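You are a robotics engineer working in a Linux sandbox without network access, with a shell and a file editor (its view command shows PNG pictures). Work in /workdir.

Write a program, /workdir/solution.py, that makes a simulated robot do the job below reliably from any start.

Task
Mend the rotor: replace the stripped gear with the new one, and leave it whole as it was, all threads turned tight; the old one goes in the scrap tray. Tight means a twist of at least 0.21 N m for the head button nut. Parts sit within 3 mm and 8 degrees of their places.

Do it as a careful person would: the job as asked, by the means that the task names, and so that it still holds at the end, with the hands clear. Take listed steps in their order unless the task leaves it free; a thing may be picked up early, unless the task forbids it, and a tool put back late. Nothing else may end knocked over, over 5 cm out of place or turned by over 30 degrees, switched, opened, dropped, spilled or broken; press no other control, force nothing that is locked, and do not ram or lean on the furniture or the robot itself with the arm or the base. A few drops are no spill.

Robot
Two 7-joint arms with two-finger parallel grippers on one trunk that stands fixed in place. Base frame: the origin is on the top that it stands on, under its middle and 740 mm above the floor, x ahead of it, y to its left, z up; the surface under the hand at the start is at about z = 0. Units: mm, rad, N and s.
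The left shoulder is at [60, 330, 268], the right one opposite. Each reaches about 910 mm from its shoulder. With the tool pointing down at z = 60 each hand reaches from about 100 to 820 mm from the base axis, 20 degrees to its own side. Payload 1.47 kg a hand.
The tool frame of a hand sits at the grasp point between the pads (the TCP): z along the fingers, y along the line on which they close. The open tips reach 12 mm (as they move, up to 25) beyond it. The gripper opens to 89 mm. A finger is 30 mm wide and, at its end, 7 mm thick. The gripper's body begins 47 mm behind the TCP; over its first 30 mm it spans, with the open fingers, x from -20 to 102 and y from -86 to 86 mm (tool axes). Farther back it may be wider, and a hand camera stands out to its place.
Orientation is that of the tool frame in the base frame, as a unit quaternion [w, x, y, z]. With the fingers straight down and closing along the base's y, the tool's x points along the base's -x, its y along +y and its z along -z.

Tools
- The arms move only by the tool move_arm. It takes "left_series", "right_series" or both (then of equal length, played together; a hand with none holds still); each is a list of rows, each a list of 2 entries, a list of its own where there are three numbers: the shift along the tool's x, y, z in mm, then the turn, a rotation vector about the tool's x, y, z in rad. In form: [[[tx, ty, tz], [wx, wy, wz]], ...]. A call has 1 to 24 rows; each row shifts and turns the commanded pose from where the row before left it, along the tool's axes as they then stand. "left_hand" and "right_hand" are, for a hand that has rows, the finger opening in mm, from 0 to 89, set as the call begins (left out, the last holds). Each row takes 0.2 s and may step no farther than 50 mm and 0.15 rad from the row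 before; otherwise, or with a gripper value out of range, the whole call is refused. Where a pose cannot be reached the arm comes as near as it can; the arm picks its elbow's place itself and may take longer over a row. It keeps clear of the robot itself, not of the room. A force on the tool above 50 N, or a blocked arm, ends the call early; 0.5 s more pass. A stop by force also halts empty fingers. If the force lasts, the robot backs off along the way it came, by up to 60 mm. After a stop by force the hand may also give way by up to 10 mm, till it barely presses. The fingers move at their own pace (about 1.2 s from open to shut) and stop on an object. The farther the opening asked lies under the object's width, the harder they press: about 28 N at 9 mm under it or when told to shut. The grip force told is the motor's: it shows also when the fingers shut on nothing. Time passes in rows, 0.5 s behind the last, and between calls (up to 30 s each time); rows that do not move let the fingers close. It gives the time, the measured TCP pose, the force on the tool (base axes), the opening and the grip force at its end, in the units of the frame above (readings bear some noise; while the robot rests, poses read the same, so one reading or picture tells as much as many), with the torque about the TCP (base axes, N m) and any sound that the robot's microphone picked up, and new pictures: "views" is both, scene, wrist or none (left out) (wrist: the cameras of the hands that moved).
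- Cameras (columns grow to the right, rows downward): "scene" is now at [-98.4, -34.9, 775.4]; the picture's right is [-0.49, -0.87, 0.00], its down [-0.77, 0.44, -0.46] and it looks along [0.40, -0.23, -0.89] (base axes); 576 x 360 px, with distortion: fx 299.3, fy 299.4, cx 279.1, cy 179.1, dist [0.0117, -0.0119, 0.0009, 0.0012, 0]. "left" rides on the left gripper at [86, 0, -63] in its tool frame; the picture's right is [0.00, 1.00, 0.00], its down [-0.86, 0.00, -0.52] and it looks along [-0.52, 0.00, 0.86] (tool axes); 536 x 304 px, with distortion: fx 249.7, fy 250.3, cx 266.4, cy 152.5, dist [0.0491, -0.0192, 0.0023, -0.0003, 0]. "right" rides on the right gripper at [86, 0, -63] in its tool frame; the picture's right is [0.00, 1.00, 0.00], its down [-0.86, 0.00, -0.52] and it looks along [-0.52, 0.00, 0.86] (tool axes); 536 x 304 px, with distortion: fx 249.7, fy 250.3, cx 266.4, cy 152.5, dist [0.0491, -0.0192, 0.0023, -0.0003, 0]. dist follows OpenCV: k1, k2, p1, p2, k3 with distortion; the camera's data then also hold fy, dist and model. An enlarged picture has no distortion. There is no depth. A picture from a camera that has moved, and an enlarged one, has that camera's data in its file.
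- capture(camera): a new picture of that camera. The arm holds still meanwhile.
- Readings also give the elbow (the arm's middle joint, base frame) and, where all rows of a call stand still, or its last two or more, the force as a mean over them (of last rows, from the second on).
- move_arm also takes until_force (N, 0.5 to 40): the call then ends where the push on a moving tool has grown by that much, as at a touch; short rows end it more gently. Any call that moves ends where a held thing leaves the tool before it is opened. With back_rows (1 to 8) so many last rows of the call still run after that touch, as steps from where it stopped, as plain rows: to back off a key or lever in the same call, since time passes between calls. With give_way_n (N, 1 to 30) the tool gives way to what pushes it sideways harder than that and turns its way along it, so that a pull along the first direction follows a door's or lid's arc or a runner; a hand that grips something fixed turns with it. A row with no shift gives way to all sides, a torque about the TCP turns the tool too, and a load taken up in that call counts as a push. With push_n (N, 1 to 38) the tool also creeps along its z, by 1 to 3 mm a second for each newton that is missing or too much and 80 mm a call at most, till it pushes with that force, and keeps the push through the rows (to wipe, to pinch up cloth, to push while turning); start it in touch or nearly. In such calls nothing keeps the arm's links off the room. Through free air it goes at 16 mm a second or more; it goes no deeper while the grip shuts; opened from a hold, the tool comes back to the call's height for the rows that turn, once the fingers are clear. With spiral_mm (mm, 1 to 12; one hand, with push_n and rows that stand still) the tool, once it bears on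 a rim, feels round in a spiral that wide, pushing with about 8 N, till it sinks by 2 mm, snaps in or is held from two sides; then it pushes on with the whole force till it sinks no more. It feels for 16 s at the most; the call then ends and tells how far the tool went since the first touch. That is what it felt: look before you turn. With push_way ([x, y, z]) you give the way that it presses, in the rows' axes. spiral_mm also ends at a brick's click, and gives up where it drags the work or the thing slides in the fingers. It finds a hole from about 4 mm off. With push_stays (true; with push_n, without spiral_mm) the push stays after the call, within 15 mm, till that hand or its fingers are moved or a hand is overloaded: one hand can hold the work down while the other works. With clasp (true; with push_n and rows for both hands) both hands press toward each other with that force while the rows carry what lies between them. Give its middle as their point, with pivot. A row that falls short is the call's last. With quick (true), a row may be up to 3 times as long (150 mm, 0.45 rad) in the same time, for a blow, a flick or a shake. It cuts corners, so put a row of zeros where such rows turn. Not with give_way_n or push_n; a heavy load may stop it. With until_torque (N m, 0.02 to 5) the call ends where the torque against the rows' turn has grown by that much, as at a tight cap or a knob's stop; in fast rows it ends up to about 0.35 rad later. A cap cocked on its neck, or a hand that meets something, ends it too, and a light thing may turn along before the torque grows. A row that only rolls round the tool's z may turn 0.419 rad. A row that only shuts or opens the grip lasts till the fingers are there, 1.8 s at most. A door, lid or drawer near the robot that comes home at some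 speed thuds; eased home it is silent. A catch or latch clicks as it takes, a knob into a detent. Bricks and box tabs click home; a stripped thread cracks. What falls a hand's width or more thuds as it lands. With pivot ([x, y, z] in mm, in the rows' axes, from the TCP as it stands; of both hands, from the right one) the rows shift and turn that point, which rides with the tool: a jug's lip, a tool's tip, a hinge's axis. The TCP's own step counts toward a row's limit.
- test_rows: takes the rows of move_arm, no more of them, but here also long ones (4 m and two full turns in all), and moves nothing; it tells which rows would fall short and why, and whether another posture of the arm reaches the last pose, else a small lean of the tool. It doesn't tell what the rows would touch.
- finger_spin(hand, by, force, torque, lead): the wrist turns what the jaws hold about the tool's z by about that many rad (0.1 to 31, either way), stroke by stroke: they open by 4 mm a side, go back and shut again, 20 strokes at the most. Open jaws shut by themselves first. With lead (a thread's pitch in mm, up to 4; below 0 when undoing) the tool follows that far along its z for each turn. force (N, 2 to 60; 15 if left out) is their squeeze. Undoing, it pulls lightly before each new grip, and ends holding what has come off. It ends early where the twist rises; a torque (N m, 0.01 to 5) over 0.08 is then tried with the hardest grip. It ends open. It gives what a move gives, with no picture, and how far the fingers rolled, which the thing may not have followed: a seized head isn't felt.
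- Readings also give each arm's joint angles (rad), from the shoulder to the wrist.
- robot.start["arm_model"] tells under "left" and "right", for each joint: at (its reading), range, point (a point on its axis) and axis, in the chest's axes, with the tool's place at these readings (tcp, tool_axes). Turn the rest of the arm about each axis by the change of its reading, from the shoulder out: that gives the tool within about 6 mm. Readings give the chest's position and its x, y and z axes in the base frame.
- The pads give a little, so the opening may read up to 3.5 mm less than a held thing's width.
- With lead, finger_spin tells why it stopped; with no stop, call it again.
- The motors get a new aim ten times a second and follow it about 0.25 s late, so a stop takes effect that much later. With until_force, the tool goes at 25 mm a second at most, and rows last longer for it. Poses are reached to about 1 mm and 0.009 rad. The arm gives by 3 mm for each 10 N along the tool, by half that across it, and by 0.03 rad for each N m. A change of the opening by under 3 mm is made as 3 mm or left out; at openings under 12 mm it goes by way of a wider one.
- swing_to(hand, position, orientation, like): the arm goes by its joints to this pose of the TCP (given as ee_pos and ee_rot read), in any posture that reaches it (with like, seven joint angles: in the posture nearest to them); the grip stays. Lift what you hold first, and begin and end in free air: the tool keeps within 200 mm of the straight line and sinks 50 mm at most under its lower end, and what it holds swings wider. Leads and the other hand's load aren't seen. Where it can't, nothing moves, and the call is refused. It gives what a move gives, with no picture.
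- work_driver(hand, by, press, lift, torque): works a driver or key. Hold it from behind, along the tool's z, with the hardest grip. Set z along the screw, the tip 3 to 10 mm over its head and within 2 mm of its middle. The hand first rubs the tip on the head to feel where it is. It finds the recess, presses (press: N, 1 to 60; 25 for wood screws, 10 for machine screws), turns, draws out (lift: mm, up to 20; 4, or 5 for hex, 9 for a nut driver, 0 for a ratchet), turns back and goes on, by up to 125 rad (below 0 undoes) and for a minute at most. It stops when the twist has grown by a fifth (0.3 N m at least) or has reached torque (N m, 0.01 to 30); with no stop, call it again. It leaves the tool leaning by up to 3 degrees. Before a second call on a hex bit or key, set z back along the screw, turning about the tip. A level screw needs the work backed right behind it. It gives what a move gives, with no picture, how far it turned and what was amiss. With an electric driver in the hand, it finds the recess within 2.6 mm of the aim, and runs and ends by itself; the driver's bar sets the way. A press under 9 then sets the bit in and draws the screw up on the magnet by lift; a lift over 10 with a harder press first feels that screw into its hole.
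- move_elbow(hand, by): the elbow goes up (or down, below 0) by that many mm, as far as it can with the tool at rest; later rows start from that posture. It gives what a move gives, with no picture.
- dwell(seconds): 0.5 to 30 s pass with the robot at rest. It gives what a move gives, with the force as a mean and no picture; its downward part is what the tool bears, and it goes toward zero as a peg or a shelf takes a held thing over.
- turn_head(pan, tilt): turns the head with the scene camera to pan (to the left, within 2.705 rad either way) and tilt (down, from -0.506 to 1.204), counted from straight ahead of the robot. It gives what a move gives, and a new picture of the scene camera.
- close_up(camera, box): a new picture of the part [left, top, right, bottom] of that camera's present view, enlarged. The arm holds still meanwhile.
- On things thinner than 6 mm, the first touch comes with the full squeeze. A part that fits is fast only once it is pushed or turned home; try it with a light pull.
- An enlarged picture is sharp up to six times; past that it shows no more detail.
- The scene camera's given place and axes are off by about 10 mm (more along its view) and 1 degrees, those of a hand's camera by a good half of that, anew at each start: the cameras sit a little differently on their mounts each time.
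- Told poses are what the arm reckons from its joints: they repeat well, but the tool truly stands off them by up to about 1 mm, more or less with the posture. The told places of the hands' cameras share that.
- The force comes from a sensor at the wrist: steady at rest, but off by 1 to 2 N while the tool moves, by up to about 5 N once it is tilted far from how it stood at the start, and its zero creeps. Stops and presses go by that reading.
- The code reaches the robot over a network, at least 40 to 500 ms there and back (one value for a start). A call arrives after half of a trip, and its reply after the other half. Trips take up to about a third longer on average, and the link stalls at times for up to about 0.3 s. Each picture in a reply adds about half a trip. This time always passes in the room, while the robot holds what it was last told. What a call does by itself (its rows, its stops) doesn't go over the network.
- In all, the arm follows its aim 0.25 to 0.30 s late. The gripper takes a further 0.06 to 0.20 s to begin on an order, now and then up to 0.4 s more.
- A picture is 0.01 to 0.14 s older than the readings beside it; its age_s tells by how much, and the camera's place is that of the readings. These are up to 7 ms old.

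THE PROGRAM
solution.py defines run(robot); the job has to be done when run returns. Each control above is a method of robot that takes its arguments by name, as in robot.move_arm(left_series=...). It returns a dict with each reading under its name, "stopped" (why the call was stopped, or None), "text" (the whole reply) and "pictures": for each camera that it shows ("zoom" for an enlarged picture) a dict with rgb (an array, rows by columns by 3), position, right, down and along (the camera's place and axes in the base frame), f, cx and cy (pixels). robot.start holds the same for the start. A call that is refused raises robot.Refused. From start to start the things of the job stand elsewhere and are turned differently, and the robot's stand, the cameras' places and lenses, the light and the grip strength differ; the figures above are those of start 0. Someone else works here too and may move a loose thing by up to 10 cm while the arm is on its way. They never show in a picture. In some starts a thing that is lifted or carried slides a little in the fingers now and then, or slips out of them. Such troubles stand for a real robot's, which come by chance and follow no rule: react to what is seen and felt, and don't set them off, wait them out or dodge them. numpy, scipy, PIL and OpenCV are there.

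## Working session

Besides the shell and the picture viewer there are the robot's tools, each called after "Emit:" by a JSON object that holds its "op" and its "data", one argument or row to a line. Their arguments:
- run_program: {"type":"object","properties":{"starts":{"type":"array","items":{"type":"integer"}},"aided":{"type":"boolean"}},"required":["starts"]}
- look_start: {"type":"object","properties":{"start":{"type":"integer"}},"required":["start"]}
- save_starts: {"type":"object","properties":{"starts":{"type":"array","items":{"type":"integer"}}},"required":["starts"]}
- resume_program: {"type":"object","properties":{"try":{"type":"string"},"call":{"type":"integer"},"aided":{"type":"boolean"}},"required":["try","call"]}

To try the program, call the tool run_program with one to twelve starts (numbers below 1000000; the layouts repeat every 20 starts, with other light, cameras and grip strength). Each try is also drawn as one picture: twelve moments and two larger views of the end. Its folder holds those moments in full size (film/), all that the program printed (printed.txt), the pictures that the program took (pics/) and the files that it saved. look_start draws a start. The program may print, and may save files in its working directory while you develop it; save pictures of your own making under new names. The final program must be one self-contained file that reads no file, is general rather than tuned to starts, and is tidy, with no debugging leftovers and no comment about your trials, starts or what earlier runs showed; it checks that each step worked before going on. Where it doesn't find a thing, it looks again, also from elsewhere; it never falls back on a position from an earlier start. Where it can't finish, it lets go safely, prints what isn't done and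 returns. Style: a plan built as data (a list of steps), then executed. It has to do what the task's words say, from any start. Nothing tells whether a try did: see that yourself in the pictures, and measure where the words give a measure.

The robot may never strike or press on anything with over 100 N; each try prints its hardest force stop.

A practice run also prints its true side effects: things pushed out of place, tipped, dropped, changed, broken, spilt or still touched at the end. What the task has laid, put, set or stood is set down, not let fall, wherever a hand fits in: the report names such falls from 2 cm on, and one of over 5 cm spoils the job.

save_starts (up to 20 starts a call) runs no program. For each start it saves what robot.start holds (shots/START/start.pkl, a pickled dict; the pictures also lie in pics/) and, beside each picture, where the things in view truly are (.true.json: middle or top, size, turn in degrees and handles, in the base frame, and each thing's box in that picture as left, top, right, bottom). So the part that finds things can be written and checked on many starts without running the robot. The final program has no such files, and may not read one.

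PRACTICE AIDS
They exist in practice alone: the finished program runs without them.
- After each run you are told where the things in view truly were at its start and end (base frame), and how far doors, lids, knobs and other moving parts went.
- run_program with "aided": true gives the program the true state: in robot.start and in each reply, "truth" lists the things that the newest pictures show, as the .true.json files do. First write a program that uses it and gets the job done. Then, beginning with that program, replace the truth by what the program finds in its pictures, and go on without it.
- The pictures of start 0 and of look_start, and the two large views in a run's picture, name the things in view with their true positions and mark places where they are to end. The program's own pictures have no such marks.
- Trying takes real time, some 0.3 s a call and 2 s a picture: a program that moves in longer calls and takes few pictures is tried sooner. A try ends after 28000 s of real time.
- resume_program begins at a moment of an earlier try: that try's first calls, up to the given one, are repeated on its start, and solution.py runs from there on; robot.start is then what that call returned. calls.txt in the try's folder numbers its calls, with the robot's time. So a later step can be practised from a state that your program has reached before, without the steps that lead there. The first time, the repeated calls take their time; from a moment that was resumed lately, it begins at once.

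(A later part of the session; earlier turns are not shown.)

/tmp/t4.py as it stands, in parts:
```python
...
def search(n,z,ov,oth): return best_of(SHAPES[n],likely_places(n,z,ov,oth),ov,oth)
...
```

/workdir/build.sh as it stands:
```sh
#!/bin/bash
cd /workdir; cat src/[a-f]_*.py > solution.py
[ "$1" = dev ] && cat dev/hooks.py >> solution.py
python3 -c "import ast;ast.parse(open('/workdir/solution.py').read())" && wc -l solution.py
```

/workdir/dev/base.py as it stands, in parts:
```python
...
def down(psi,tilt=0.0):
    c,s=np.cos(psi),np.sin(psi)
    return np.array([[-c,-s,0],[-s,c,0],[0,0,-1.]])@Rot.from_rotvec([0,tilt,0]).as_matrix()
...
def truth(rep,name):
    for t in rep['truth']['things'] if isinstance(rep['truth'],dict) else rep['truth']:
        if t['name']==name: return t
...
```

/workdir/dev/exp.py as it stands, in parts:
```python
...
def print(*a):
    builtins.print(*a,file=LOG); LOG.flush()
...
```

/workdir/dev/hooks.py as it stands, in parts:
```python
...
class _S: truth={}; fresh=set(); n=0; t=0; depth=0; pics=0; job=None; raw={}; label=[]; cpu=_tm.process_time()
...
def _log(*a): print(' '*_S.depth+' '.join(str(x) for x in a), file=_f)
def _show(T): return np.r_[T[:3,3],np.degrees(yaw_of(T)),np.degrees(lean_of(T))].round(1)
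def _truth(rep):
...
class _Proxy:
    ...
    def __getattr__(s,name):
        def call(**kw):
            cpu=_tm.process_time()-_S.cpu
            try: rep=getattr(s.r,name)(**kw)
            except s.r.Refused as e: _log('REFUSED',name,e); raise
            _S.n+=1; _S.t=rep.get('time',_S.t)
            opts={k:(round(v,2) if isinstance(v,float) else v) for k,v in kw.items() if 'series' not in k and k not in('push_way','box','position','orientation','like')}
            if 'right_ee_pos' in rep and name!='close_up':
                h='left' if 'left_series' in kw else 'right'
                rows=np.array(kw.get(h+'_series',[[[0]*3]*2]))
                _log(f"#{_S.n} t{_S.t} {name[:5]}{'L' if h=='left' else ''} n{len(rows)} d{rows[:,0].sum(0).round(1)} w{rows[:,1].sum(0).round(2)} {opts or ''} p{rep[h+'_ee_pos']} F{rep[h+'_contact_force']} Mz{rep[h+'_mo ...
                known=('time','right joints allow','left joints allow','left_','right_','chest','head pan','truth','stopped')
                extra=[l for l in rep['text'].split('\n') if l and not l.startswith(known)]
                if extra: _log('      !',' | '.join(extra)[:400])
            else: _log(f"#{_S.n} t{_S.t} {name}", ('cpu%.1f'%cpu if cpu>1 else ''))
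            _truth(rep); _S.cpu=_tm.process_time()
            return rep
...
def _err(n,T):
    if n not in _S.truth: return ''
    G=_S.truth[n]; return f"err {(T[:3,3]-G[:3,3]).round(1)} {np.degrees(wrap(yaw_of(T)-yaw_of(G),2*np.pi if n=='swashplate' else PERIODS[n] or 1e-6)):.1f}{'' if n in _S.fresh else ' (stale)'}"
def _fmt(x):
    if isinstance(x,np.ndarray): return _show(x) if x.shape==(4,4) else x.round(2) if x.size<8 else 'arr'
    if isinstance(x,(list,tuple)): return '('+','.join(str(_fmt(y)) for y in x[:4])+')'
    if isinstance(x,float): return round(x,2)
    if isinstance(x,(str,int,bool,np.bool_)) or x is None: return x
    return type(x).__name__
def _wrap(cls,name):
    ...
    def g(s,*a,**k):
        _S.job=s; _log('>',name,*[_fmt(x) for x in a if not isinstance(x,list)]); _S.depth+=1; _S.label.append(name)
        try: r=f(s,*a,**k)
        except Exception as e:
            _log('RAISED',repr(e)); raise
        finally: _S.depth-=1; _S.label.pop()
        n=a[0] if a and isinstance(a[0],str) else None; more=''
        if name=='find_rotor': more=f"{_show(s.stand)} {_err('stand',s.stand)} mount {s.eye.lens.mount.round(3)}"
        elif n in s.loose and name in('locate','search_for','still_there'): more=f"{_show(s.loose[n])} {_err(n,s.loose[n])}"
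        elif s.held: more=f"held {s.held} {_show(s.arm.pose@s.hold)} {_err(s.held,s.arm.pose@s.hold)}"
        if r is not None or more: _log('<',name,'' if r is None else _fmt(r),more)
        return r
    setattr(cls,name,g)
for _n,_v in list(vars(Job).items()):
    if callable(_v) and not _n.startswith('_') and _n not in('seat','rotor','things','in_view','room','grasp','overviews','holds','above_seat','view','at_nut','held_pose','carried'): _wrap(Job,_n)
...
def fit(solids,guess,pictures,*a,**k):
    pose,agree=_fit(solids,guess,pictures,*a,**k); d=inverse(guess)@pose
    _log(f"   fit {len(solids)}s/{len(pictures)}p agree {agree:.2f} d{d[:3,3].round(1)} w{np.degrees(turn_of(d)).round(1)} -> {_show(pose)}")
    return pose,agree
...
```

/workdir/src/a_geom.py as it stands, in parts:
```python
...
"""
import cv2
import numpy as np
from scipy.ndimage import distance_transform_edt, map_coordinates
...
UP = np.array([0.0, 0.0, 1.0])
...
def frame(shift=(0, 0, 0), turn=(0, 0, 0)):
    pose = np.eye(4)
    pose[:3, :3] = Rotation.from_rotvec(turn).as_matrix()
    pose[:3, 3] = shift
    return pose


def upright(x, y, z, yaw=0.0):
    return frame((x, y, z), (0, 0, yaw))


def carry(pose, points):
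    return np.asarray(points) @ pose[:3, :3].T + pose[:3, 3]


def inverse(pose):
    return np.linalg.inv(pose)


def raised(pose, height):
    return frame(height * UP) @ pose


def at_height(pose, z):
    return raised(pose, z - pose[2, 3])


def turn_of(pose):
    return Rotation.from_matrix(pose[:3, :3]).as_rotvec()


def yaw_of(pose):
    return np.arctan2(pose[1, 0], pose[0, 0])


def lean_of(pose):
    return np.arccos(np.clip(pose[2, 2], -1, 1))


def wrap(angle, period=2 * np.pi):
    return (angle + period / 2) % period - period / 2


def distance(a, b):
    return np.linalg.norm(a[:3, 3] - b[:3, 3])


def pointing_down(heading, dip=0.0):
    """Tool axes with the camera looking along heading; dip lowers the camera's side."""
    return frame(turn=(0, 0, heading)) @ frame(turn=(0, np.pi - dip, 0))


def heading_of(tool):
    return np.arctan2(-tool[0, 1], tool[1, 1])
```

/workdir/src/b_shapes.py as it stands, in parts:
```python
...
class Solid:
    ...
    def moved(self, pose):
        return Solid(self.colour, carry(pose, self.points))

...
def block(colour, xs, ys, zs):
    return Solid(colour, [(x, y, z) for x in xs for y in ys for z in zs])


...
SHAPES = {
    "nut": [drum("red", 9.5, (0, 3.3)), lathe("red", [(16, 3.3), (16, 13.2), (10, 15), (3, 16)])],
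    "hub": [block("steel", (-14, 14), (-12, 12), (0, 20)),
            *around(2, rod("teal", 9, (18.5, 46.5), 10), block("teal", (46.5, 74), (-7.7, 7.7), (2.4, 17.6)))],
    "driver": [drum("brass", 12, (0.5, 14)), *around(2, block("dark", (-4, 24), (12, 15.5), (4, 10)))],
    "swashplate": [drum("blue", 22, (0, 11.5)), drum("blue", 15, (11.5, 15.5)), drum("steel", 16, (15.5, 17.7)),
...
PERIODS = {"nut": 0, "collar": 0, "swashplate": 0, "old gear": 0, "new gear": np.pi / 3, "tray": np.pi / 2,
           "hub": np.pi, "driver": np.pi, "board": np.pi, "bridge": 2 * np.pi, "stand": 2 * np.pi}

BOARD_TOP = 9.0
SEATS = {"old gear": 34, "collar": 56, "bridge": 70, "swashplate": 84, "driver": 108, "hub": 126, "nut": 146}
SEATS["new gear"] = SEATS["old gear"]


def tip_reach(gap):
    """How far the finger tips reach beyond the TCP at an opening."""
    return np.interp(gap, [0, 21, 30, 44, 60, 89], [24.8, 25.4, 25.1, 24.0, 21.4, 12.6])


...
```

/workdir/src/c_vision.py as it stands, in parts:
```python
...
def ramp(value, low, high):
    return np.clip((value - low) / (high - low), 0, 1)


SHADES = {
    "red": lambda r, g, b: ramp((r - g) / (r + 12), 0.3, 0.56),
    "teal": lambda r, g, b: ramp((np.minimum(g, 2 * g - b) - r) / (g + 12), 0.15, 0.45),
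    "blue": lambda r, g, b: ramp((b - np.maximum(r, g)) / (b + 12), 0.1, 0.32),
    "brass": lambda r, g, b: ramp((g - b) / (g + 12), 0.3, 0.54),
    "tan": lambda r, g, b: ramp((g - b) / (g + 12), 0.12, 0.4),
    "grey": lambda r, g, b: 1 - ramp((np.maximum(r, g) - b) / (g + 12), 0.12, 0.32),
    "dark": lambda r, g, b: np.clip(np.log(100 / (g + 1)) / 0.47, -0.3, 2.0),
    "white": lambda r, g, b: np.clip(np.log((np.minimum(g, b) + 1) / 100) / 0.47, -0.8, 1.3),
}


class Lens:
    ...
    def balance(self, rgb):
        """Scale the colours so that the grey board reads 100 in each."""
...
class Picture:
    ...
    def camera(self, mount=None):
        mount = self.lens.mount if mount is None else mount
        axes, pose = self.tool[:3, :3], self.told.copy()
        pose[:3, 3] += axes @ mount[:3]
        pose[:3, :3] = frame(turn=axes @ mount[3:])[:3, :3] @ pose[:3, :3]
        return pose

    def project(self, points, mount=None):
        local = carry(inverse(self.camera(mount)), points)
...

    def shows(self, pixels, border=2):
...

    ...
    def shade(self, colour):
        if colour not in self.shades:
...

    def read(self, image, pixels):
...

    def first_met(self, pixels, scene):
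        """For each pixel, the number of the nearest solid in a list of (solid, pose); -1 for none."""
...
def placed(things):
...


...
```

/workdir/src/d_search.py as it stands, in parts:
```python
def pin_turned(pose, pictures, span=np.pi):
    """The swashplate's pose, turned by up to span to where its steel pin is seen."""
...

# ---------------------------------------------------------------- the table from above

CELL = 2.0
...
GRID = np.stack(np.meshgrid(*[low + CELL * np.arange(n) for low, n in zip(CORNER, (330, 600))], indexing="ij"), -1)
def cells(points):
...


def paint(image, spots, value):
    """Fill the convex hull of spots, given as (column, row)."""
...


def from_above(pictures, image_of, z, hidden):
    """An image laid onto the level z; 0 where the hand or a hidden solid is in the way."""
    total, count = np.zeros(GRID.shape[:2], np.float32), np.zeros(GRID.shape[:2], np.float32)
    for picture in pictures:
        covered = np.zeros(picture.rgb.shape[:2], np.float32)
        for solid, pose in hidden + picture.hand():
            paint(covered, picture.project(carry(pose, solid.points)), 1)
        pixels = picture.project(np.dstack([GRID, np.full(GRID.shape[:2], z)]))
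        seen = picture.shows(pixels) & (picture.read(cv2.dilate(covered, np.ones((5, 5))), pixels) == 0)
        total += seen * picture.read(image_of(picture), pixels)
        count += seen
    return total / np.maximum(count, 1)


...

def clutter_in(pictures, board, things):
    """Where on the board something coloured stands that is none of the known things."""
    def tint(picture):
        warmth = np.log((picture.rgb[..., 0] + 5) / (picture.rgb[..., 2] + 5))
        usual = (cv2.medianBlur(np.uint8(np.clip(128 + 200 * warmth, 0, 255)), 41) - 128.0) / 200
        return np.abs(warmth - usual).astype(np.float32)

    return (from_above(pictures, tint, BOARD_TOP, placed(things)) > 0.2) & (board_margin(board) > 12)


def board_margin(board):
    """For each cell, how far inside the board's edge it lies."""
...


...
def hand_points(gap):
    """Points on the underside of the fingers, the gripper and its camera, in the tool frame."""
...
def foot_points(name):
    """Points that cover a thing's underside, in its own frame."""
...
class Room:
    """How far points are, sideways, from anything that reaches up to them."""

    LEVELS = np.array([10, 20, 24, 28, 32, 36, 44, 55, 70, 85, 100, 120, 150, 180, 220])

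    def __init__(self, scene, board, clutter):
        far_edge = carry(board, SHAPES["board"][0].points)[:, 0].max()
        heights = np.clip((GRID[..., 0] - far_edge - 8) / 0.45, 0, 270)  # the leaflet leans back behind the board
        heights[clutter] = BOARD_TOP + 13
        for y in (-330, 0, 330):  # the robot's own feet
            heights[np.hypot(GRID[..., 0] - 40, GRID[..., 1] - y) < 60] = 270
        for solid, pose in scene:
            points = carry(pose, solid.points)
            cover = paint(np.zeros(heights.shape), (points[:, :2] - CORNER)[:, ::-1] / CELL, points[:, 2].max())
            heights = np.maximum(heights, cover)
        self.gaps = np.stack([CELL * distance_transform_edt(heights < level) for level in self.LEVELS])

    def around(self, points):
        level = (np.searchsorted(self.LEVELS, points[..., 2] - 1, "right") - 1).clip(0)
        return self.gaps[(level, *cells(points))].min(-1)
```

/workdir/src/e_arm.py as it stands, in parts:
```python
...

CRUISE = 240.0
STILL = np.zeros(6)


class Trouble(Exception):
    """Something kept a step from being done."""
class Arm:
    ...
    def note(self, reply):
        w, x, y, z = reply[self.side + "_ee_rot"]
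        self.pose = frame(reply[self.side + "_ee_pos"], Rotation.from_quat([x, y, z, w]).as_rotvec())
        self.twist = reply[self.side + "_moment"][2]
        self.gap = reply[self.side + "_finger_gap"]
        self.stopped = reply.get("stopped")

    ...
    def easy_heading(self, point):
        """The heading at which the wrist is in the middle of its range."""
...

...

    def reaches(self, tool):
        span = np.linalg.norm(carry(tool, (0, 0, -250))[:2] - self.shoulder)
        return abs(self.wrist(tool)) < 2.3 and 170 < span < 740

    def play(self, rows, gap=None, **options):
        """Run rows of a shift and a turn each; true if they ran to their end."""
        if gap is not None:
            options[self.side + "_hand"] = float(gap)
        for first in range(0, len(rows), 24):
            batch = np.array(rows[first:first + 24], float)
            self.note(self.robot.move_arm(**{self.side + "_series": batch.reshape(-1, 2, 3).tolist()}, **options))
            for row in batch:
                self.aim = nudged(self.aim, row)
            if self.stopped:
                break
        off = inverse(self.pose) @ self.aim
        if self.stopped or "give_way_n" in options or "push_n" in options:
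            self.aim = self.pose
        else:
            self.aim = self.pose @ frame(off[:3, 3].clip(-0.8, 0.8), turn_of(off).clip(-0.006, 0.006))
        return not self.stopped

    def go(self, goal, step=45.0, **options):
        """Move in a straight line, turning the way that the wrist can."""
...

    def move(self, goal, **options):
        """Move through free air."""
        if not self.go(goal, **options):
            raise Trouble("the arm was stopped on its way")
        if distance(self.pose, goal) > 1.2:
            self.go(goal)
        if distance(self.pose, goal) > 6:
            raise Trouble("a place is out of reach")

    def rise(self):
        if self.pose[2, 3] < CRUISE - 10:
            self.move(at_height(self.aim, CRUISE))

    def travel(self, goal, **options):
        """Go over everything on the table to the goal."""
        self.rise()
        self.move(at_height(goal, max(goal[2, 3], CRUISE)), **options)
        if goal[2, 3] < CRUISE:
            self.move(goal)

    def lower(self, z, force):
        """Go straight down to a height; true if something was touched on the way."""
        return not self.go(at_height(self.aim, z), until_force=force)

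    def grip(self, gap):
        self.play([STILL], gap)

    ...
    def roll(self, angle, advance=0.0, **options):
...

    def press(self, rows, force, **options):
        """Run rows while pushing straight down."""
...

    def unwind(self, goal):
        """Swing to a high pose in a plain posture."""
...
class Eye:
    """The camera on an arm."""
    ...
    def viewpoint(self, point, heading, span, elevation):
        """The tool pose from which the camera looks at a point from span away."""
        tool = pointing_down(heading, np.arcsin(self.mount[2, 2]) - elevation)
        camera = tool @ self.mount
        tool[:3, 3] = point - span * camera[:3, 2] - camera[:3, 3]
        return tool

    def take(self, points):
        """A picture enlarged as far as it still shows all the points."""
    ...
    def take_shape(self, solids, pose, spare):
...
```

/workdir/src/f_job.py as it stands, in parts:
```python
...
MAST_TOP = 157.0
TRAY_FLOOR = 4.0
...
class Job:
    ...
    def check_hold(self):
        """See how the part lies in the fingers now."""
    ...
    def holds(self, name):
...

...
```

View /tmp/m.png

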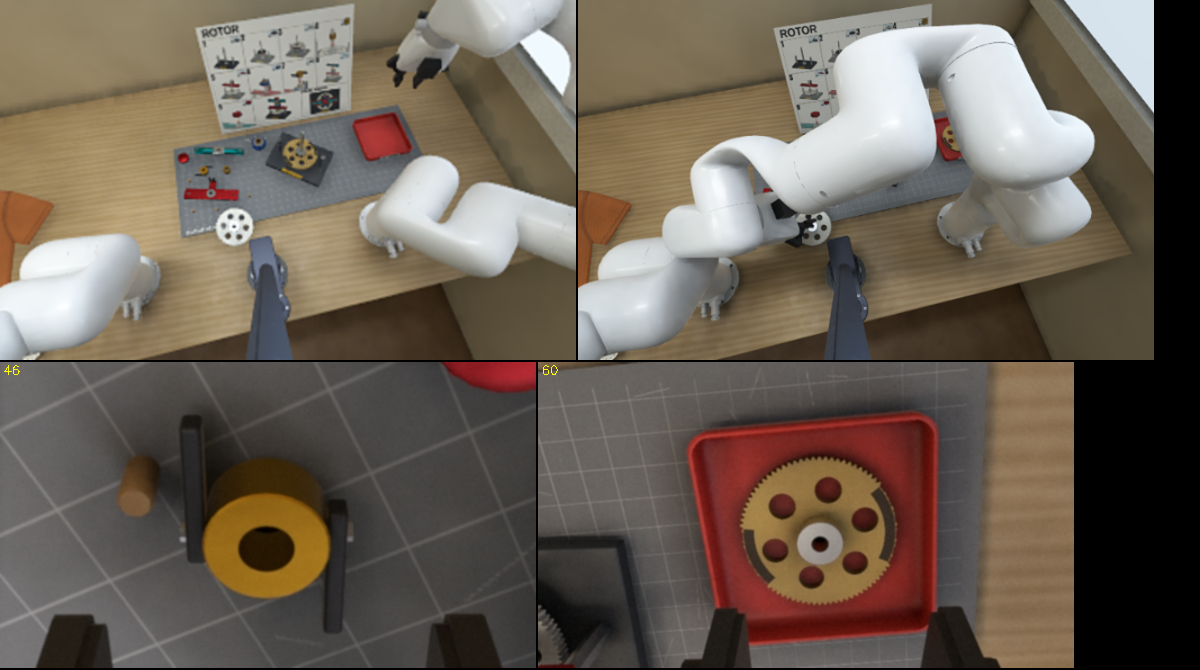

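```bash
cd /workdir; python3 - <<'EOF'
import re,glob,numpy as np
from collections import defaultdict
D=defaultdict(list)
for r in sorted(glob.glob('runs/01[56]_*')):
    L=open(r+'/log.txt').read().split('\n')
    for i,l in enumerate(L):
        m=re.search(r'< check_hold.* held (.*?) \[.*err \[(.*?)\] (\S+)',l)
        if m:
            e=np.array(m[2].split(),float); f=re.search(r'agree (\S+) d\[(.*?)\] w\[(.*?)\]',L[i-1])
            d=np.array(f[2].split(),float); w=np.array(f[3].split(),float)
            D[m[1]].append([float(f[1]),d[0],d[2],w[1]])
            if np.abs(e).max()>1.9 or abs(float(m[3]))>2: print(r[5:],m[1],e,m[3],f[1],d,w)
for k,v in D.items(): v=np.array(v); print(k,len(v),'agree/x/z/wy median',np.median(v,0).round(1),'min',v.min(0).round(1),'max',v.max(0).round(1))
# moved things
for r in sorted(glob.glob('runs/01[56]_*')):
    last={}; step=''
    for l in open(r+'/log.txt'):
        if l.startswith('> '): step=l.strip()
        if l.strip().startswith('#'): call=l.split()[:2]
        if l.strip().startswith('~'):
            for m in re.finditer(r'([a-z][a-z ]+) \[(.*?)\] tilt (\d+)',l):
                p=np.array(m[2].split(),float); n=m[1]
                if n in last and last[n][2]<14 and p[2]<14 and np.abs(p-last[n])[:2].max()>2.5: print(r[5:],step,call,n,last[n],p)
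                last[n]=p
EOF
```

```text
015_start0 swashplate [-0.9  0.3 -0. ] -6.2 0.71 [-1.6 -0.  -1.2] [ 0.   1.1 -0. ]
015_start3 driver [ 0.5 -0.4  3. ] -0.1 0.85 [-0.3 -0.3  3.3] [ 0.   1.5 -0. ]
016_start1 nut [0.3 0.7 2.5] 0.0 1.00 [-1.  -0.2  0.6] [-0.   0.5  0. ]
016_start11 hub [1.2 0.7 2.6] 0.2 0.92 [1.1 0.  0.8] [ 0.  -1.3  0. ]
016_start11 driver [ 0.7 -0.   4.1] 0.9 0.90 [ 0.2 -0.1  5.3] [-0.  -1.3 -0. ]
016_start9 new gear [-1.2 -0.1  0.2] -6.7 0.46 [ 3.3 -0.  -3.8] [-0.  -1.6 -0. ]
nut 21 agree/x/z/wy median [ 1.   0.2 -0.2 -0.1] min [ 1.  -1.  -1.5 -1. ] max [1.  1.5 0.9 2.2]
hub 21 agree/x/z/wy median [ 0.9  1.  -0.8 -0.4] min [ 0.6  0.  -4.  -2. ] max [1.  4.2 1.4 2.9]
driver 21 agree/x/z/wy median [ 0.9  0.1  1.1 -0.3] min [ 0.7 -1.  -0.2 -2.4] max [0.9 0.9 5.3 2.7]
swashplate 21 agree/x/z/wy median [ 0.7 -1.2 -1.1 -0.2] min [ 0.6 -2.2 -1.8 -3.5] max [ 0.8 -0.   1.   1.8]
bridge 20 agree/x/z/wy median [ 0.7  0.3  1.2 -1.4] min [ 0.6 -0.8 -2.3 -4.8] max [ 0.8  2.4  2.3 -0.8]
collar 15 agree/x/z/wy median [ 0.8 -0.9  1.8  2.4] min [ 0.8 -1.5  0.6 -0.2] max [1.  0.9 2.6 3.9]
old gear 8 agree/x/z/wy median [ 0.8  1.4 -1.3  1. ] min [ 0.8  1.  -1.7 -0.3] max [ 0.9  2.3 -0.7  1.5]
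new gear 7 agree/x/z/wy median [ 0.8  0.5 -1.1  0.1] min [ 0.5  0.4 -3.8 -1.6] max [ 0.9  3.3 -0.2  0.7]
015_start4 > mount collar ['#228', 't397.3'] collar [306.  38.   9. -15.] [250.  40.   9. -14.]
015_start4 > mount collar ['#229', 't398.8'] collar [250.  40.   9. -14.] [210.  41.   9. -13.]
016_start9 > mount bridge ['#259', 't472.5'] driver [ 323.  134.    9. -120.] [ 322.  150.    9. -118.]
016_start9 > mount bridge ['#260', 't472.5'] driver [ 322.  150.    9. -118.] [ 321.  164.    9. -116.]
```

```bash
cd /workdir; cat > dev/ed.py <<'EOF'
def sub(f,a,b):
    f='/workdir/'+f; s=open(f).read(); assert s.count(a)==1,(f,a,s.count(a)); open(f,'w').write(s.replace(a,b))
def between(f,a,b,new):
    f='/workdir/'+f; s=open(f).read(); assert s.count(a)==1,(f,a,s.count(a)); i=s.index(a); j=s.index(b,i+1) if b else len(s); open(f,'w').write(s[:i]+new+s[j:])
EOF
cp -r src src_v1; grep -n 'def pin_turned' src/*; tail -c 300 src/c_vision.py; head -c 200 src/d_search.py
```

```text
src/d_search.py:1:def pin_turned(pose, pictures, span=np.pi):
e + np.eye(len(free)),
                                   rate.T * weight @ miss - state[free] / slack[free])
        state[free] += step * slack[free]
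        lens.mount = state[6:].copy()
        agree = np.mean(seen & (np.abs(miss - rate @ step) < limit))
    return nudged(guess, state), agree


def pin_turned(pose, pictures, span=np.pi):
    """The swashplate's pose, turned by up to span to where its steel pin is seen."""
    turns = np.arange(-span, span, 0.005)
    across = np.arange(-4, 4
```

```bash
cd /workdir; cat > /tmp/e1.py <<'EOF'
exec(open('/workdir/dev/ed.py').read())
f='src/d_search.py'
between(f,'def pin_turned','# ---------------------------------------------------------------- the table from above','''def pin_turned(pose, pictures):
    """The swashplate's pose, turned to where its steel pin is seen; None if it is not seen."""
    turns, across = np.arange(-np.pi, np.pi, 0.005), np.linspace(-3.9, 3.9, 27)
    x, y = np.meshgrid(across, np.arange(27, 45, 1.5))
    cos, sin = np.cos(turns)[:, None, None], np.sin(turns)[:, None, None]
    points = carry(pose, np.stack([cos * x - sin * y, sin * x + cos * y, 5.5 + 0 * cos * x], -1))
    weights = np.interp(np.abs(across[1:] + across[:-1]) / 2, (1.9, 2.7), (1, -1))
    score = np.zeros(len(turns))
    for picture in pictures:
        pixels = picture.project(points)
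        middle = pixels[:, :, 13].reshape(-1, 2)
        visible = picture.shows(middle) & (picture.first_met(middle, picture.hand()) < 0)
        light = picture.read(np.log(picture.rgb[..., 1] + 10), pixels) * visible.reshape(len(turns), -1, 1)
        streaks = np.sqrt(np.abs(np.median(np.diff(light), axis=1))) * weights
        score += np.minimum(streaks[:, :13].sum(1), streaks[:, 13:].sum(1)) + streaks.sum(1) / 2
    score = np.convolve(score, np.hanning(9) / 4, "same")
    return turned(pose, turns[score.argmax()]) if score.max() > 1.4 else None


''')
between(f,'def from_above','def clutter_in','''def from_above(pictures, image_of, z, hidden, grid=GRID):
    """An image laid onto the level z; 0 where the hand or a hidden solid is in the way."""
    total, count = np.zeros((2, *grid.shape[:2]), np.float32)
    for picture in pictures:
        covered = np.zeros(picture.rgb.shape[:2], np.float32)
        for solid, pose in hidden + picture.hand():
            paint(covered, picture.project(carry(pose, solid.points)), 1)
        pixels = picture.project(np.dstack([grid, np.full(grid.shape[:2], z)]))
        seen = picture.shows(pixels) & (picture.read(cv2.dilate(covered, np.ones((5, 5))), pixels) == 0)
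        total += seen * picture.read(image_of(picture), pixels)
        count += seen
    return total / np.maximum(count, 1)


def templates(solids, period):
    """A shape seen from above: for each yaw, a filter for each colour that favours it inside and not beside."""
    half = int(max(np.hypot(*solid.points[:, :2].T).max() for solid in solids) / CELL) + 7
    for yaw in np.arange(0, period or 0.01, min(0.17, 6 / half)):
        plan = np.zeros((2 * half + 1,) * 2, np.uint8)
        for number, solid in enumerate(solids):
            paint(plan, carry(upright(0, 0, 0, yaw), solid.points)[:, 1::-1] / CELL + half, number + 1)
        colours, filters = np.array(["none"] + [solid.colour for solid in solids])[plan], {}
        for colour in set(colours.flat) & set(SHADES):
            inside = (colours == colour).astype(np.float32)
            beside = cv2.dilate(inside, cv2.getStructuringElement(cv2.MORPH_ELLIPSE, (11, 11))) - inside
            filters[colour] = (inside / inside.sum() - beside / beside.sum()) * np.sqrt(inside.sum())
        total = sum(kernel.clip(0).sum() for kernel in filters.values())
        yield yaw, {colour: kernel / total for colour, kernel in filters.items()}


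def likely_places(solids, period, levels, pictures, known, near=None):
    """The few upright poses at which a shape's colours match the pictures best, with their scores.

    Known solids of a like colour are left out of account. near is a point and a distance to keep within.
    """
    solids = sorted(solids, key=lambda solid: solid.points[:, 2].max())
    tops = {solid.colour: solid.points[:, 2].max() - 1 for solid in solids[::-1] if solid.colour in SHADES}
    filters, grid, allowed = list(templates(solids, period)), GRID, True
    if near:
        point, span = near
        rows, columns = cells(point + (span + 90) * np.array([[-1], [1]]))
        grid = GRID[rows[0]:rows[1] + 1, columns[0]:columns[1] + 1]
        allowed = np.linalg.norm(grid - point[:2], axis=-1) < span
    found = []
    for level in levels:
        views = {}
        for colour, top in tops.items():
            hidden = [(solid, pose) for solid, pose in known if solid.colour in ALIKE.get(colour, [colour])]
            views[colour] = from_above(pictures, lambda picture: picture.shade(colour), level + top, hidden, grid)
        for yaw, kernels in filters:
            score = allowed * sum(cv2.filter2D(views[colour], -1, kernel, borderType=cv2.BORDER_CONSTANT)
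                                  for colour, kernel in kernels.items())
            for _ in range(3):
                row, column = np.unravel_index(score.argmax(), score.shape)
                found.append((score[row, column], upright(*grid[row, column], level, yaw)))
                score[max(row - 10, 0):row + 11, max(column - 10, 0):column + 11] = 0
    places = []
    for score, pose in sorted(found, key=lambda entry: -entry[0]):
        if score > 0.28 and all(distance(pose, other) > 20 or abs(yaw_between(pose, other, period)) > 2
                                for _, other in places):
            places.append((score, pose))
    return places[:3]


def best_of(solids, places, pictures, others):
    """The best fitting of some likely places, or None where none fits."""
    best, place = 0.0, None
    for score, guess in places:
        pose, agree = fit(solids, guess, pictures, (10, 10, 3, 0, 0, 0.2), others, reach=10)
        if agree > 0.42 and agree + score > best:
            best, place = agree + score, pose
    return place


''')
sub(f,'LEVELS = np.array([10, 20,','LEVELS = np.array([3, 9.2, 20,')
sub(f,'"""How far points are, sideways, from anything that reaches up to them."""','"""How far points are, sideways, from anything that reaches up to them; below 0 inside it."""')
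sub(f,'        heights[clutter] =','        heights[board_margin(board) > 0] = BOARD_TOP\n        heights[clutter] =')
sub(f,'''        self.gaps = np.stack([CELL * distance_transform_edt(heights < level) for level in self.LEVELS])
''','''        self.gaps = CELL * np.stack([distance_transform_edt(heights < level) - distance_transform_edt(heights >= level)
                                     for level in self.LEVELS])
''')
f='src/c_vision.py'
sub(f,'''    "tan": lambda r, g, b: ramp((g - b) / (g + 12), 0.12, 0.4),
''','''    "tan": lambda r, g, b: ramp((g - b) / (g + 12), 0.12, 0.4) * (1 - SHADES["red"](r, g, b)),
''')
sub(f,'''-0.8, 1.3),
}
''','''-0.8, 1.3),
}
ALIKE = {"white": ["white", "plain", "steel"], "brass": ["brass", "tan"], "tan": ["brass", "tan"]}
''')
f='src/a_geom.py'
sub(f,'def at_height','''def turned(pose, yaw):
    return pose @ upright(0, 0, 0, yaw)


def at_height''')
sub(f,'def distance','''def yaw_between(pose, goal, period=2 * np.pi):
    """The least turn that makes a thing which repeats after period (0: a round one) look as at the goal."""
    return wrap(yaw_of(goal) - yaw_of(pose), period) if period else 0.0


def turned_like(pose, goal, period):
    """The pose that looks the same as this one and has the yaw nearest to the goal's."""
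    return turned(pose, yaw_of(goal) - yaw_of(pose) - yaw_between(pose, goal, period))


def distance''')

f='src/e_arm.py'
sub(f,'CRUISE = 240.0\n','CRUISE = 240.0\nSHOULDER_HEIGHT = 268.0\nREACH = 688.0  # from the shoulder to the back of the hand\n')
sub(f,'''        self.stopped = reply''','''        self.squeezing = reply[self.side + "_grasp_force"] > 6
        self.stopped = reply''')
between(f,'    def reaches','    def play','''    def shortfall(self, tool):
        """The level shift that would bring a pose within reach."""
        back = carry(tool, (0, 0, -250))
        out = np.append(back[:2] - self.shoulder, 0)
        span = np.linalg.norm(out)
        return out / span * (np.clip(span, 170, np.sqrt(REACH ** 2 - (back[2] - SHOULDER_HEIGHT) ** 2)) - span)

    def within_reach(self, tool):
        return frame(self.shortfall(tool)) @ tool

    def reaches(self, tool):
        """Whether the arm gets to a pose with its wrist clear of the head's post and of the other shoulder."""
        back = carry(tool, (0, 0, -280))[:2]
        return (abs(self.wrist(tool)) < 2.3 and not self.shortfall(tool).any()
                and np.linalg.norm(back - self.shoulder * (1, -1)) > 210 and np.linalg.norm(back) > 130)

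''')
between(f,'    def move(','    def grip(','''    def move(self, goal, **options):
        """Move through free air."""
        for _ in range(2):
            if not self.go(goal, **options):
                raise Trouble("the arm was stopped on its way")
            if distance(self.pose, goal) < 1.2:
                return
        if distance(self.pose, goal) > 6:
            raise Trouble("a place is out of reach")

    def rise(self, **options):
        if self.pose[2, 3] < CRUISE - 10:
            self.move(self.within_reach(at_height(self.aim, CRUISE)), **options)

    def travel(self, goal, step=45.0, gap=None):
        """Go over everything on the table to the goal."""
        self.rise(step=step)
        if goal[2, 3] < CRUISE - 10:
            self.move(self.within_reach(at_height(goal, CRUISE)), step=step, gap=gap)
        self.move(goal, step=step, gap=gap)

    def feel(self, goal, force):
        """Go slowly toward the goal; true if something was touched on the way."""
        return not self.go(goal, until_force=force)

''')
sub(f,'''        tool[:3, 3] = point - span * camera[:3, 2] - camera[:3, 3]
        return tool
''','''        tool[:3, 3] = point - span * camera[:3, 2] - camera[:3, 3]
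        return self.arm.within_reach(tool)
''')
EOF
python3 /tmp/e1.py && rm src/f_job.py && cat > src/f1_bench.py <<'EOF'
# ---------------------------------------------------------------- what is where

LOOKOUTS = [(215, -130), (300, 120), (300, -420), (400, -130)]
STACK = ["old gear", "collar", "bridge", "swashplate", "driver", "hub", "nut"]
FLOORS = np.array([0.0, BOARD_TOP, BOARD_TOP + TRAY_FLOOR])


class Bench:
    """Where the things are, and the looks that find this out."""

    def __init__(self, robot):
        self.arm = Arm(robot, "right")
        self.eye = Eye(self.arm)
        self.stand = self.board = self.clutter = None
        self.stack = {name: frame(SEATS[name] * UP) for name in STACK}  # poses in the stand's frame
        self.loose = {}
        self.held = self.hold = None  # the part in the fingers and its pose in the tool frame

    def seat(self, name):
        return raised(self.stand, SEATS[name])

    def carried(self):
        return self.arm.pose @ self.hold

    def rotor(self):
        return SHAPES["stand"] + [solid.moved(pose) for solid, pose in placed(self.stack)]

    def things(self, *without):
        things = {"stand": self.stand, **{name: self.stand @ pose for name, pose in self.stack.items()}, **self.loose}
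        return {name: pose for name, pose in things.items() if name not in without}

    def in_view(self, *without):
        """All that may hide something else from the camera."""
        return placed({**self.things(*without), **({self.held: self.carried()} if self.held else {})})

    def overviews(self):
        """Pairs of pictures of the table, from one lookout after another."""
        for x, y in LOOKOUTS:
            self.arm.travel(self.eye.viewpoint(np.array([x, y, BOARD_TOP]), np.pi, 480, 1.4))
            yield [self.eye.take([(x + dx, y + side * dy, BOARD_TOP) for dx in (-130, 230) for dy in (-80, 420)])
                   for side in (-1, 1)]

    def look_at(self, point, turn, span, elevation):
        self.arm.travel(self.eye.viewpoint(point, self.arm.easy_heading(point) + turn, span, elevation))

    def rotor_views(self, stand, angles):
        """A picture of the whole rotor for each pair of a turn round it and an elevation."""
        pictures = []
        for turn, elevation in angles:
            self.look_at(stand[:3, 3] + 90 * UP, turn, 265, elevation)
            pictures.append(self.eye.take_shape(self.rotor() + SHAPES["stand"], stand, 8))
        return pictures

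    def find_rotor(self, calibrate=False):
        """Find the stand's pose, and give the overview in which it was found."""
        marker = next(name for name in ("hub", "bridge", "stand") if name in [*self.stack, "stand"])
        lift, solids, fine = SEATS.get(marker, 0), self.rotor(), (2, 2, 0.7, 0, 0, 0.03)
        for overview in self.overviews():
            if calibrate:
                self.eye.lens.balance(np.hstack([picture.rgb for picture in overview]))
            places = likely_places(SHAPES[marker], PERIODS[marker], [BOARD_TOP + lift], overview, [])
            places = [(score, turned(raised(pose, -lift), turn)) for score, pose in places for turn in (0, np.pi)]
            rough = best_of(solids, places, overview, [])
            if rough is None:
                continue
            rough = at_height(rough, BOARD_TOP)
            views = self.rotor_views(rough, ((-1.5, 1.03), (-0.5, 0.7), (0.2, 1.3), (1.5, 1.03)))
            rough, _ = fit(solids, rough, views, (10, 10, 0.7, 0, 0, 0.2), reach=14, calibrate=calibrate)
            fits = [fit(solids, turned(at_height(rough, BOARD_TOP), turn), views, fine, reach=3) for turn in (0, np.pi)]
            pose, agree = max(fits, key=lambda found: found[1])
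            if agree > 0.45:
                pose, _ = fit(solids, at_height(pose, BOARD_TOP), views + overview, fine, reach=3, calibrate=calibrate)
                self.stand = pose
                return overview
        raise Trouble("the rotor is nowhere to be seen")

    def rotor_in_place(self):
        """Check from where the hand is that the rotor has not been moved."""
        solids = self.rotor()
        picture = self.eye.take_shape(solids, self.stand, 8)
        pose, agree = fit(solids, self.stand, [picture], (3, 3, 0.5, 0, 0, 0.03), self.in_view("stand", *self.stack))
        return agree > 0.35 and distance(pose, self.stand) < 3

    def spot(self, name, pictures, levels=(BOARD_TOP,), near=None):
        """A thing's rough pose in the pictures, turned as like the remembered one as it can be; or None."""
        places = likely_places(SHAPES[name], PERIODS[name], levels, pictures, self.in_view(name), near)
        pose = best_of(SHAPES[name], places, pictures, self.in_view(name, "tray") if near else [])
        if pose is None or name not in self.loose:
            return pose
        return turned_like(pose, self.loose[name], PERIODS[name])

    def search_for(self, name):
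        for pictures in self.overviews():
            pose = self.spot(name, pictures)
            if pose is not None:
                self.loose[name] = pose
                return
        raise Trouble(f"the {name} is nowhere to be seen")

    def look_round(self):
        """Note which loose things have been moved."""
        unseen = set(self.loose)
        for pictures in self.overviews():
            for name in sorted(unseen):
                pose = self.spot(name, pictures)
                if pose is not None:
                    unseen.remove(name)
                    if distance(pose, self.loose[name]) > 8:
                        self.loose[name] = pose
            if not unseen:
                return

    def settled(self, name, pose, pictures):
        """The exact pose of a thing that may lie flat or lean; None if it does not fit."""
        solids, others, turn = SHAPES[name], self.in_view(name, "tray"), 0.1 * (PERIODS[name] > 0)
        for _ in range(2):
            pose, agree = fit(solids, pose, pictures, (4, 4, 5, 0.15, 0.15, turn), others, reach=8)
        floor = FLOORS[np.abs(FLOORS - pose[2, 3]).argmin()]
        slope = np.ptp(carry(pose, foot_points(name))[:, 2])
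        if slope < 4 and lean_of(pose) < 0.2 and abs(pose[2, 3] - floor) < 4:
            flat = upright(*pose[:2, 3], floor, yaw_of(pose))
            pose, agree = fit(solids, flat, pictures, (2, 2, 1, 0, 0, turn), others, reach=3)
            pose = at_height(pose, floor)
        if agree < 0.42:
            return None
        return pin_turned(pose, pictures) if name == "swashplate" else pose

    def locate(self, name):
        """Bring a loose thing's pose up to date, looking at it from two sides."""
        for turns in ((-0.9, 0.9), (-0.9, 0.9), (-1.6, 0.1), (-0.1, 1.6)):
            known, pictures = self.loose[name], []
            for turn in turns:
                self.look_at(known[:3, 3], turn, 325, 1.22)
                pictures.append(self.eye.take_shape(SHAPES[name], known, 30))
            pose = self.spot(name, pictures, np.arange(1, 50, 8), (known[:3, 3], 70))
            if pose is None:
                self.search_for(name)
                continue
            exact = self.settled(name, pose, pictures) if distance(pose, known) < 25 else None
            self.loose[name] = pose if exact is None else exact
            if exact is not None:
                return
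        raise Trouble(f"the {name} cannot be made out")

    def still_there(self, name):
        picture = self.eye.take_shape(SHAPES[name], self.loose[name], 8)
        pose, agree = fit(SHAPES[name], self.loose[name], [picture], (3, 3, 1, 0, 0, 0.05), self.in_view(name, "tray"))
        return agree > 0.3 and distance(pose, self.loose[name]) < 5

    def find_on_mast(self, name):
        """Look for a part on the mast and note how it sits; true if it is there."""
        self.stack.pop(name, None)
        pictures = self.rotor_views(self.stand, ((-1.0, 1.1), (1.0, 1.1)))
        levels = self.stand[2, 3] + np.arange(SEATS[name], MAST_TOP + 6, 4)
        pose = self.spot(name, pictures, levels, (self.stand[:3, 3], 6))
        if pose is None:
            return False
        pose = upright(*self.stand[:2, 3], pose[2, 3], yaw_of(turned_like(pose, self.stand, PERIODS[name])))
        slack = (0.7, 0.7, 4, 0, 0, 0.1 * (PERIODS[name] > 0))
        pose, agree = fit(SHAPES[name], pose, pictures, slack, self.in_view(name))
        if name == "swashplate":
            pose = next(found for found in (pin_turned(pose, pictures), pose) if found is not None)
        if agree > 0.35:
            self.loose.pop(name, None)
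            self.stack[name] = upright(0, 0, max(pose[2, 3] - self.stand[2, 3], SEATS[name]), yaw_between(self.stand, pose))
        return name in self.stack

    def on_its_seat(self, name, pose):
        return abs(pose[2, 3] - self.seat(name)[2, 3]) < 4.5 and abs(yaw_between(pose, self.stand, PERIODS[name])) < 0.12

    def sits_right(self, name, pictures):
        slack = (0.4, 0.4, 3, 0, 0, 0.1 * (PERIODS[name] > 0))
        pose, agree = fit(SHAPES[name], self.seat(name), pictures, slack, self.in_view(name))
        return agree > 0.3 and self.on_its_seat(name, pose)


EOF
cat > src/f2_hands.py <<'EOF'
# ---------------------------------------------------------------- handling

class Grasp:
    """A way to hold a part: its width there and the tool's pose in the part's frame.

    tips is the height of the finger tips over the part's foot. A grasp that does not serve for
    mounting is only for getting the part out of a tight spot.
    """

    def __init__(self, width, tips, heading=0.0, dip=0.0, along=0.0, mounts=True):
        self.width, self.mounts = width, mounts
        tool = frame((along, 0, tips)) @ pointing_down(heading, dip) @ frame((-9 * bool(dip), 0, -tip_reach(width)))
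        self.tools = [tool, upright(0, 0, 0, np.pi) @ tool]


# The first grasp of each part is the usual one. Low parts are taken aslant, so that the mast passes
# beside the gripper's body.
ASLANT = {"heading": -np.pi / 2, "dip": np.radians(32)}
GRASPS = {
    "nut": [Grasp(32, 4.5)],
    "hub": [Grasp(24, 3), Grasp(24, 3, along=10), Grasp(24, 3, along=-10), Grasp(24, 13.5),
            Grasp(18, 3, along=35, mounts=False), Grasp(18, 3, along=-35, mounts=False)],
    "driver": [Grasp(31, 2.5), *[Grasp(24, 2.5, heading, mounts=False) for heading in np.radians((25, 45, 65))]],
    "swashplate": [Grasp(44, 6.5, -np.pi / 2),
                   *[Grasp(15.4, 18.7, heading, mounts=False) for heading in np.radians(np.arange(0, 180, 30))]],
    "bridge": [Grasp(30, 1.8, along=-35), Grasp(30, 1.8, along=-50),
               *[Grasp(30, 1.8, along=along, mounts=False) for along in (28, 45)]],
    "collar": [Grasp(21, 4.8, **ASLANT), Grasp(21, 3, mounts=False)],
    "old gear": [Grasp(27.3, 13, **ASLANT), Grasp(27.3, 11, mounts=False)],
    "new gear": [Grasp(27.3, 13, **ASLANT), Grasp(27.3, 11, mounts=False)],
}
WIDE, NARROW = 14.0, 8.0  # how much the open fingers have to spare
CARRYING = 28.0  # the length of a row with a part in the fingers
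ROUND = ("nut", "collar", "old gear", "new gear")


class Handler(Bench):
    """Takes parts up and puts them down."""

    def __init__(self, robot):
        super().__init__(robot)
        self.grasp = None
        self.failed = []

    def room(self, *without, more=()):
        return Room(placed(self.things(*without)) + list(more), self.board, self.clutter)

    def usual_tool(self, name):
        """The tool's pose in a part's frame, from the side that is easier on the wrist at the mast."""
        return min(GRASPS[name][0].tools, key=lambda tool: abs(self.arm.wrist(self.seat(name) @ tool)))

    def best_grasp(self, name):
        """For a loose part: its pose, turned within its symmetry, a grasp, its tool pose and the opening."""
        room = self.room(name, *["tray"] * (name == "old gear"))
        turns = np.arange(0, 6.2, PERIODS[name] or np.pi / 12) if name in ROUND else [0]
        floor = min(carry(self.loose[name], solid.points)[:, 2].min() for solid in SHAPES[name])
        options = []
        for (rank, grasp), turn in product(enumerate(GRASPS[name]), turns):
            pose = turned(self.loose[name], turn)
            for tool, spare in product(grasp.tools, (WIDE, NARROW)):
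                goal, at_mast = pose @ tool, self.seat(name) @ tool
                hand = carry(goal, hand_points(grasp.width + spare))
                lift = max(floor + 1 - hand[:, 2].min(), 0)
                goal = raised(goal, lift)
                if lift < 6 and self.arm.reaches(goal):
                    cost = (0.3 * rank + 0.6 * (spare == NARROW) + 0.5 * lift
                            + 2 * (not grasp.mounts or not self.arm.reaches(at_mast))
                            + 0.3 * abs(self.arm.wrist(goal)) + 0.5 * abs(self.arm.wrist(at_mast))
                            + 4 * sum(np.abs(goal - other)[:3] @ (8, 8, 8, 1) @ (1, 1, 1) < 12 for other in self.failed))
                    options.append((min(room.around(hand + lift * UP), 7) - cost, pose, grasp, goal, grasp.width + spare))
        if not options:
            raise Trouble(f"the {name} is out of reach")
        return max(options, key=lambda option: option[0])[1:]

    def free_spot(self, name):
        """A pose on the board where the held part and the hand have room, now and when it is fetched."""
        more = []
        if "new gear" in self.loose:
            more = [(block("plain", (62, 108), (-24, 24), (-95, -47)), self.best_grasp("new gear")[2])]
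        room, margin, tool = self.room(more=more), board_margin(self.board), inverse(self.hold)
        hand = np.concatenate([carry(pose, hand_points(grasp.width + WIDE)[::step]) for pose, grasp, step in
                               ((tool, self.grasp, 1), (self.usual_tool(name), GRASPS[name][0], 1))])
        hand[:, 2] = hand[:, 2].clip(2)
        spots = GRID[::3, ::3][margin[::3, ::3] > 20]
        spots = np.c_[spots, np.full(len(spots), BOARD_TOP)]
        spots = spots[room.around(spots[:, None] + 2 * UP) > 14]
        foot, options = foot_points(name), []
        for heading in np.pi + np.radians(np.arange(-45, 136, 15)):
            way = upright(0, 0, 0, heading - heading_of(tool))
            feet = spots[:, None] + carry(way, foot)
            space = np.min([room.around(feet), margin[cells(feet)].min(1) + 6,
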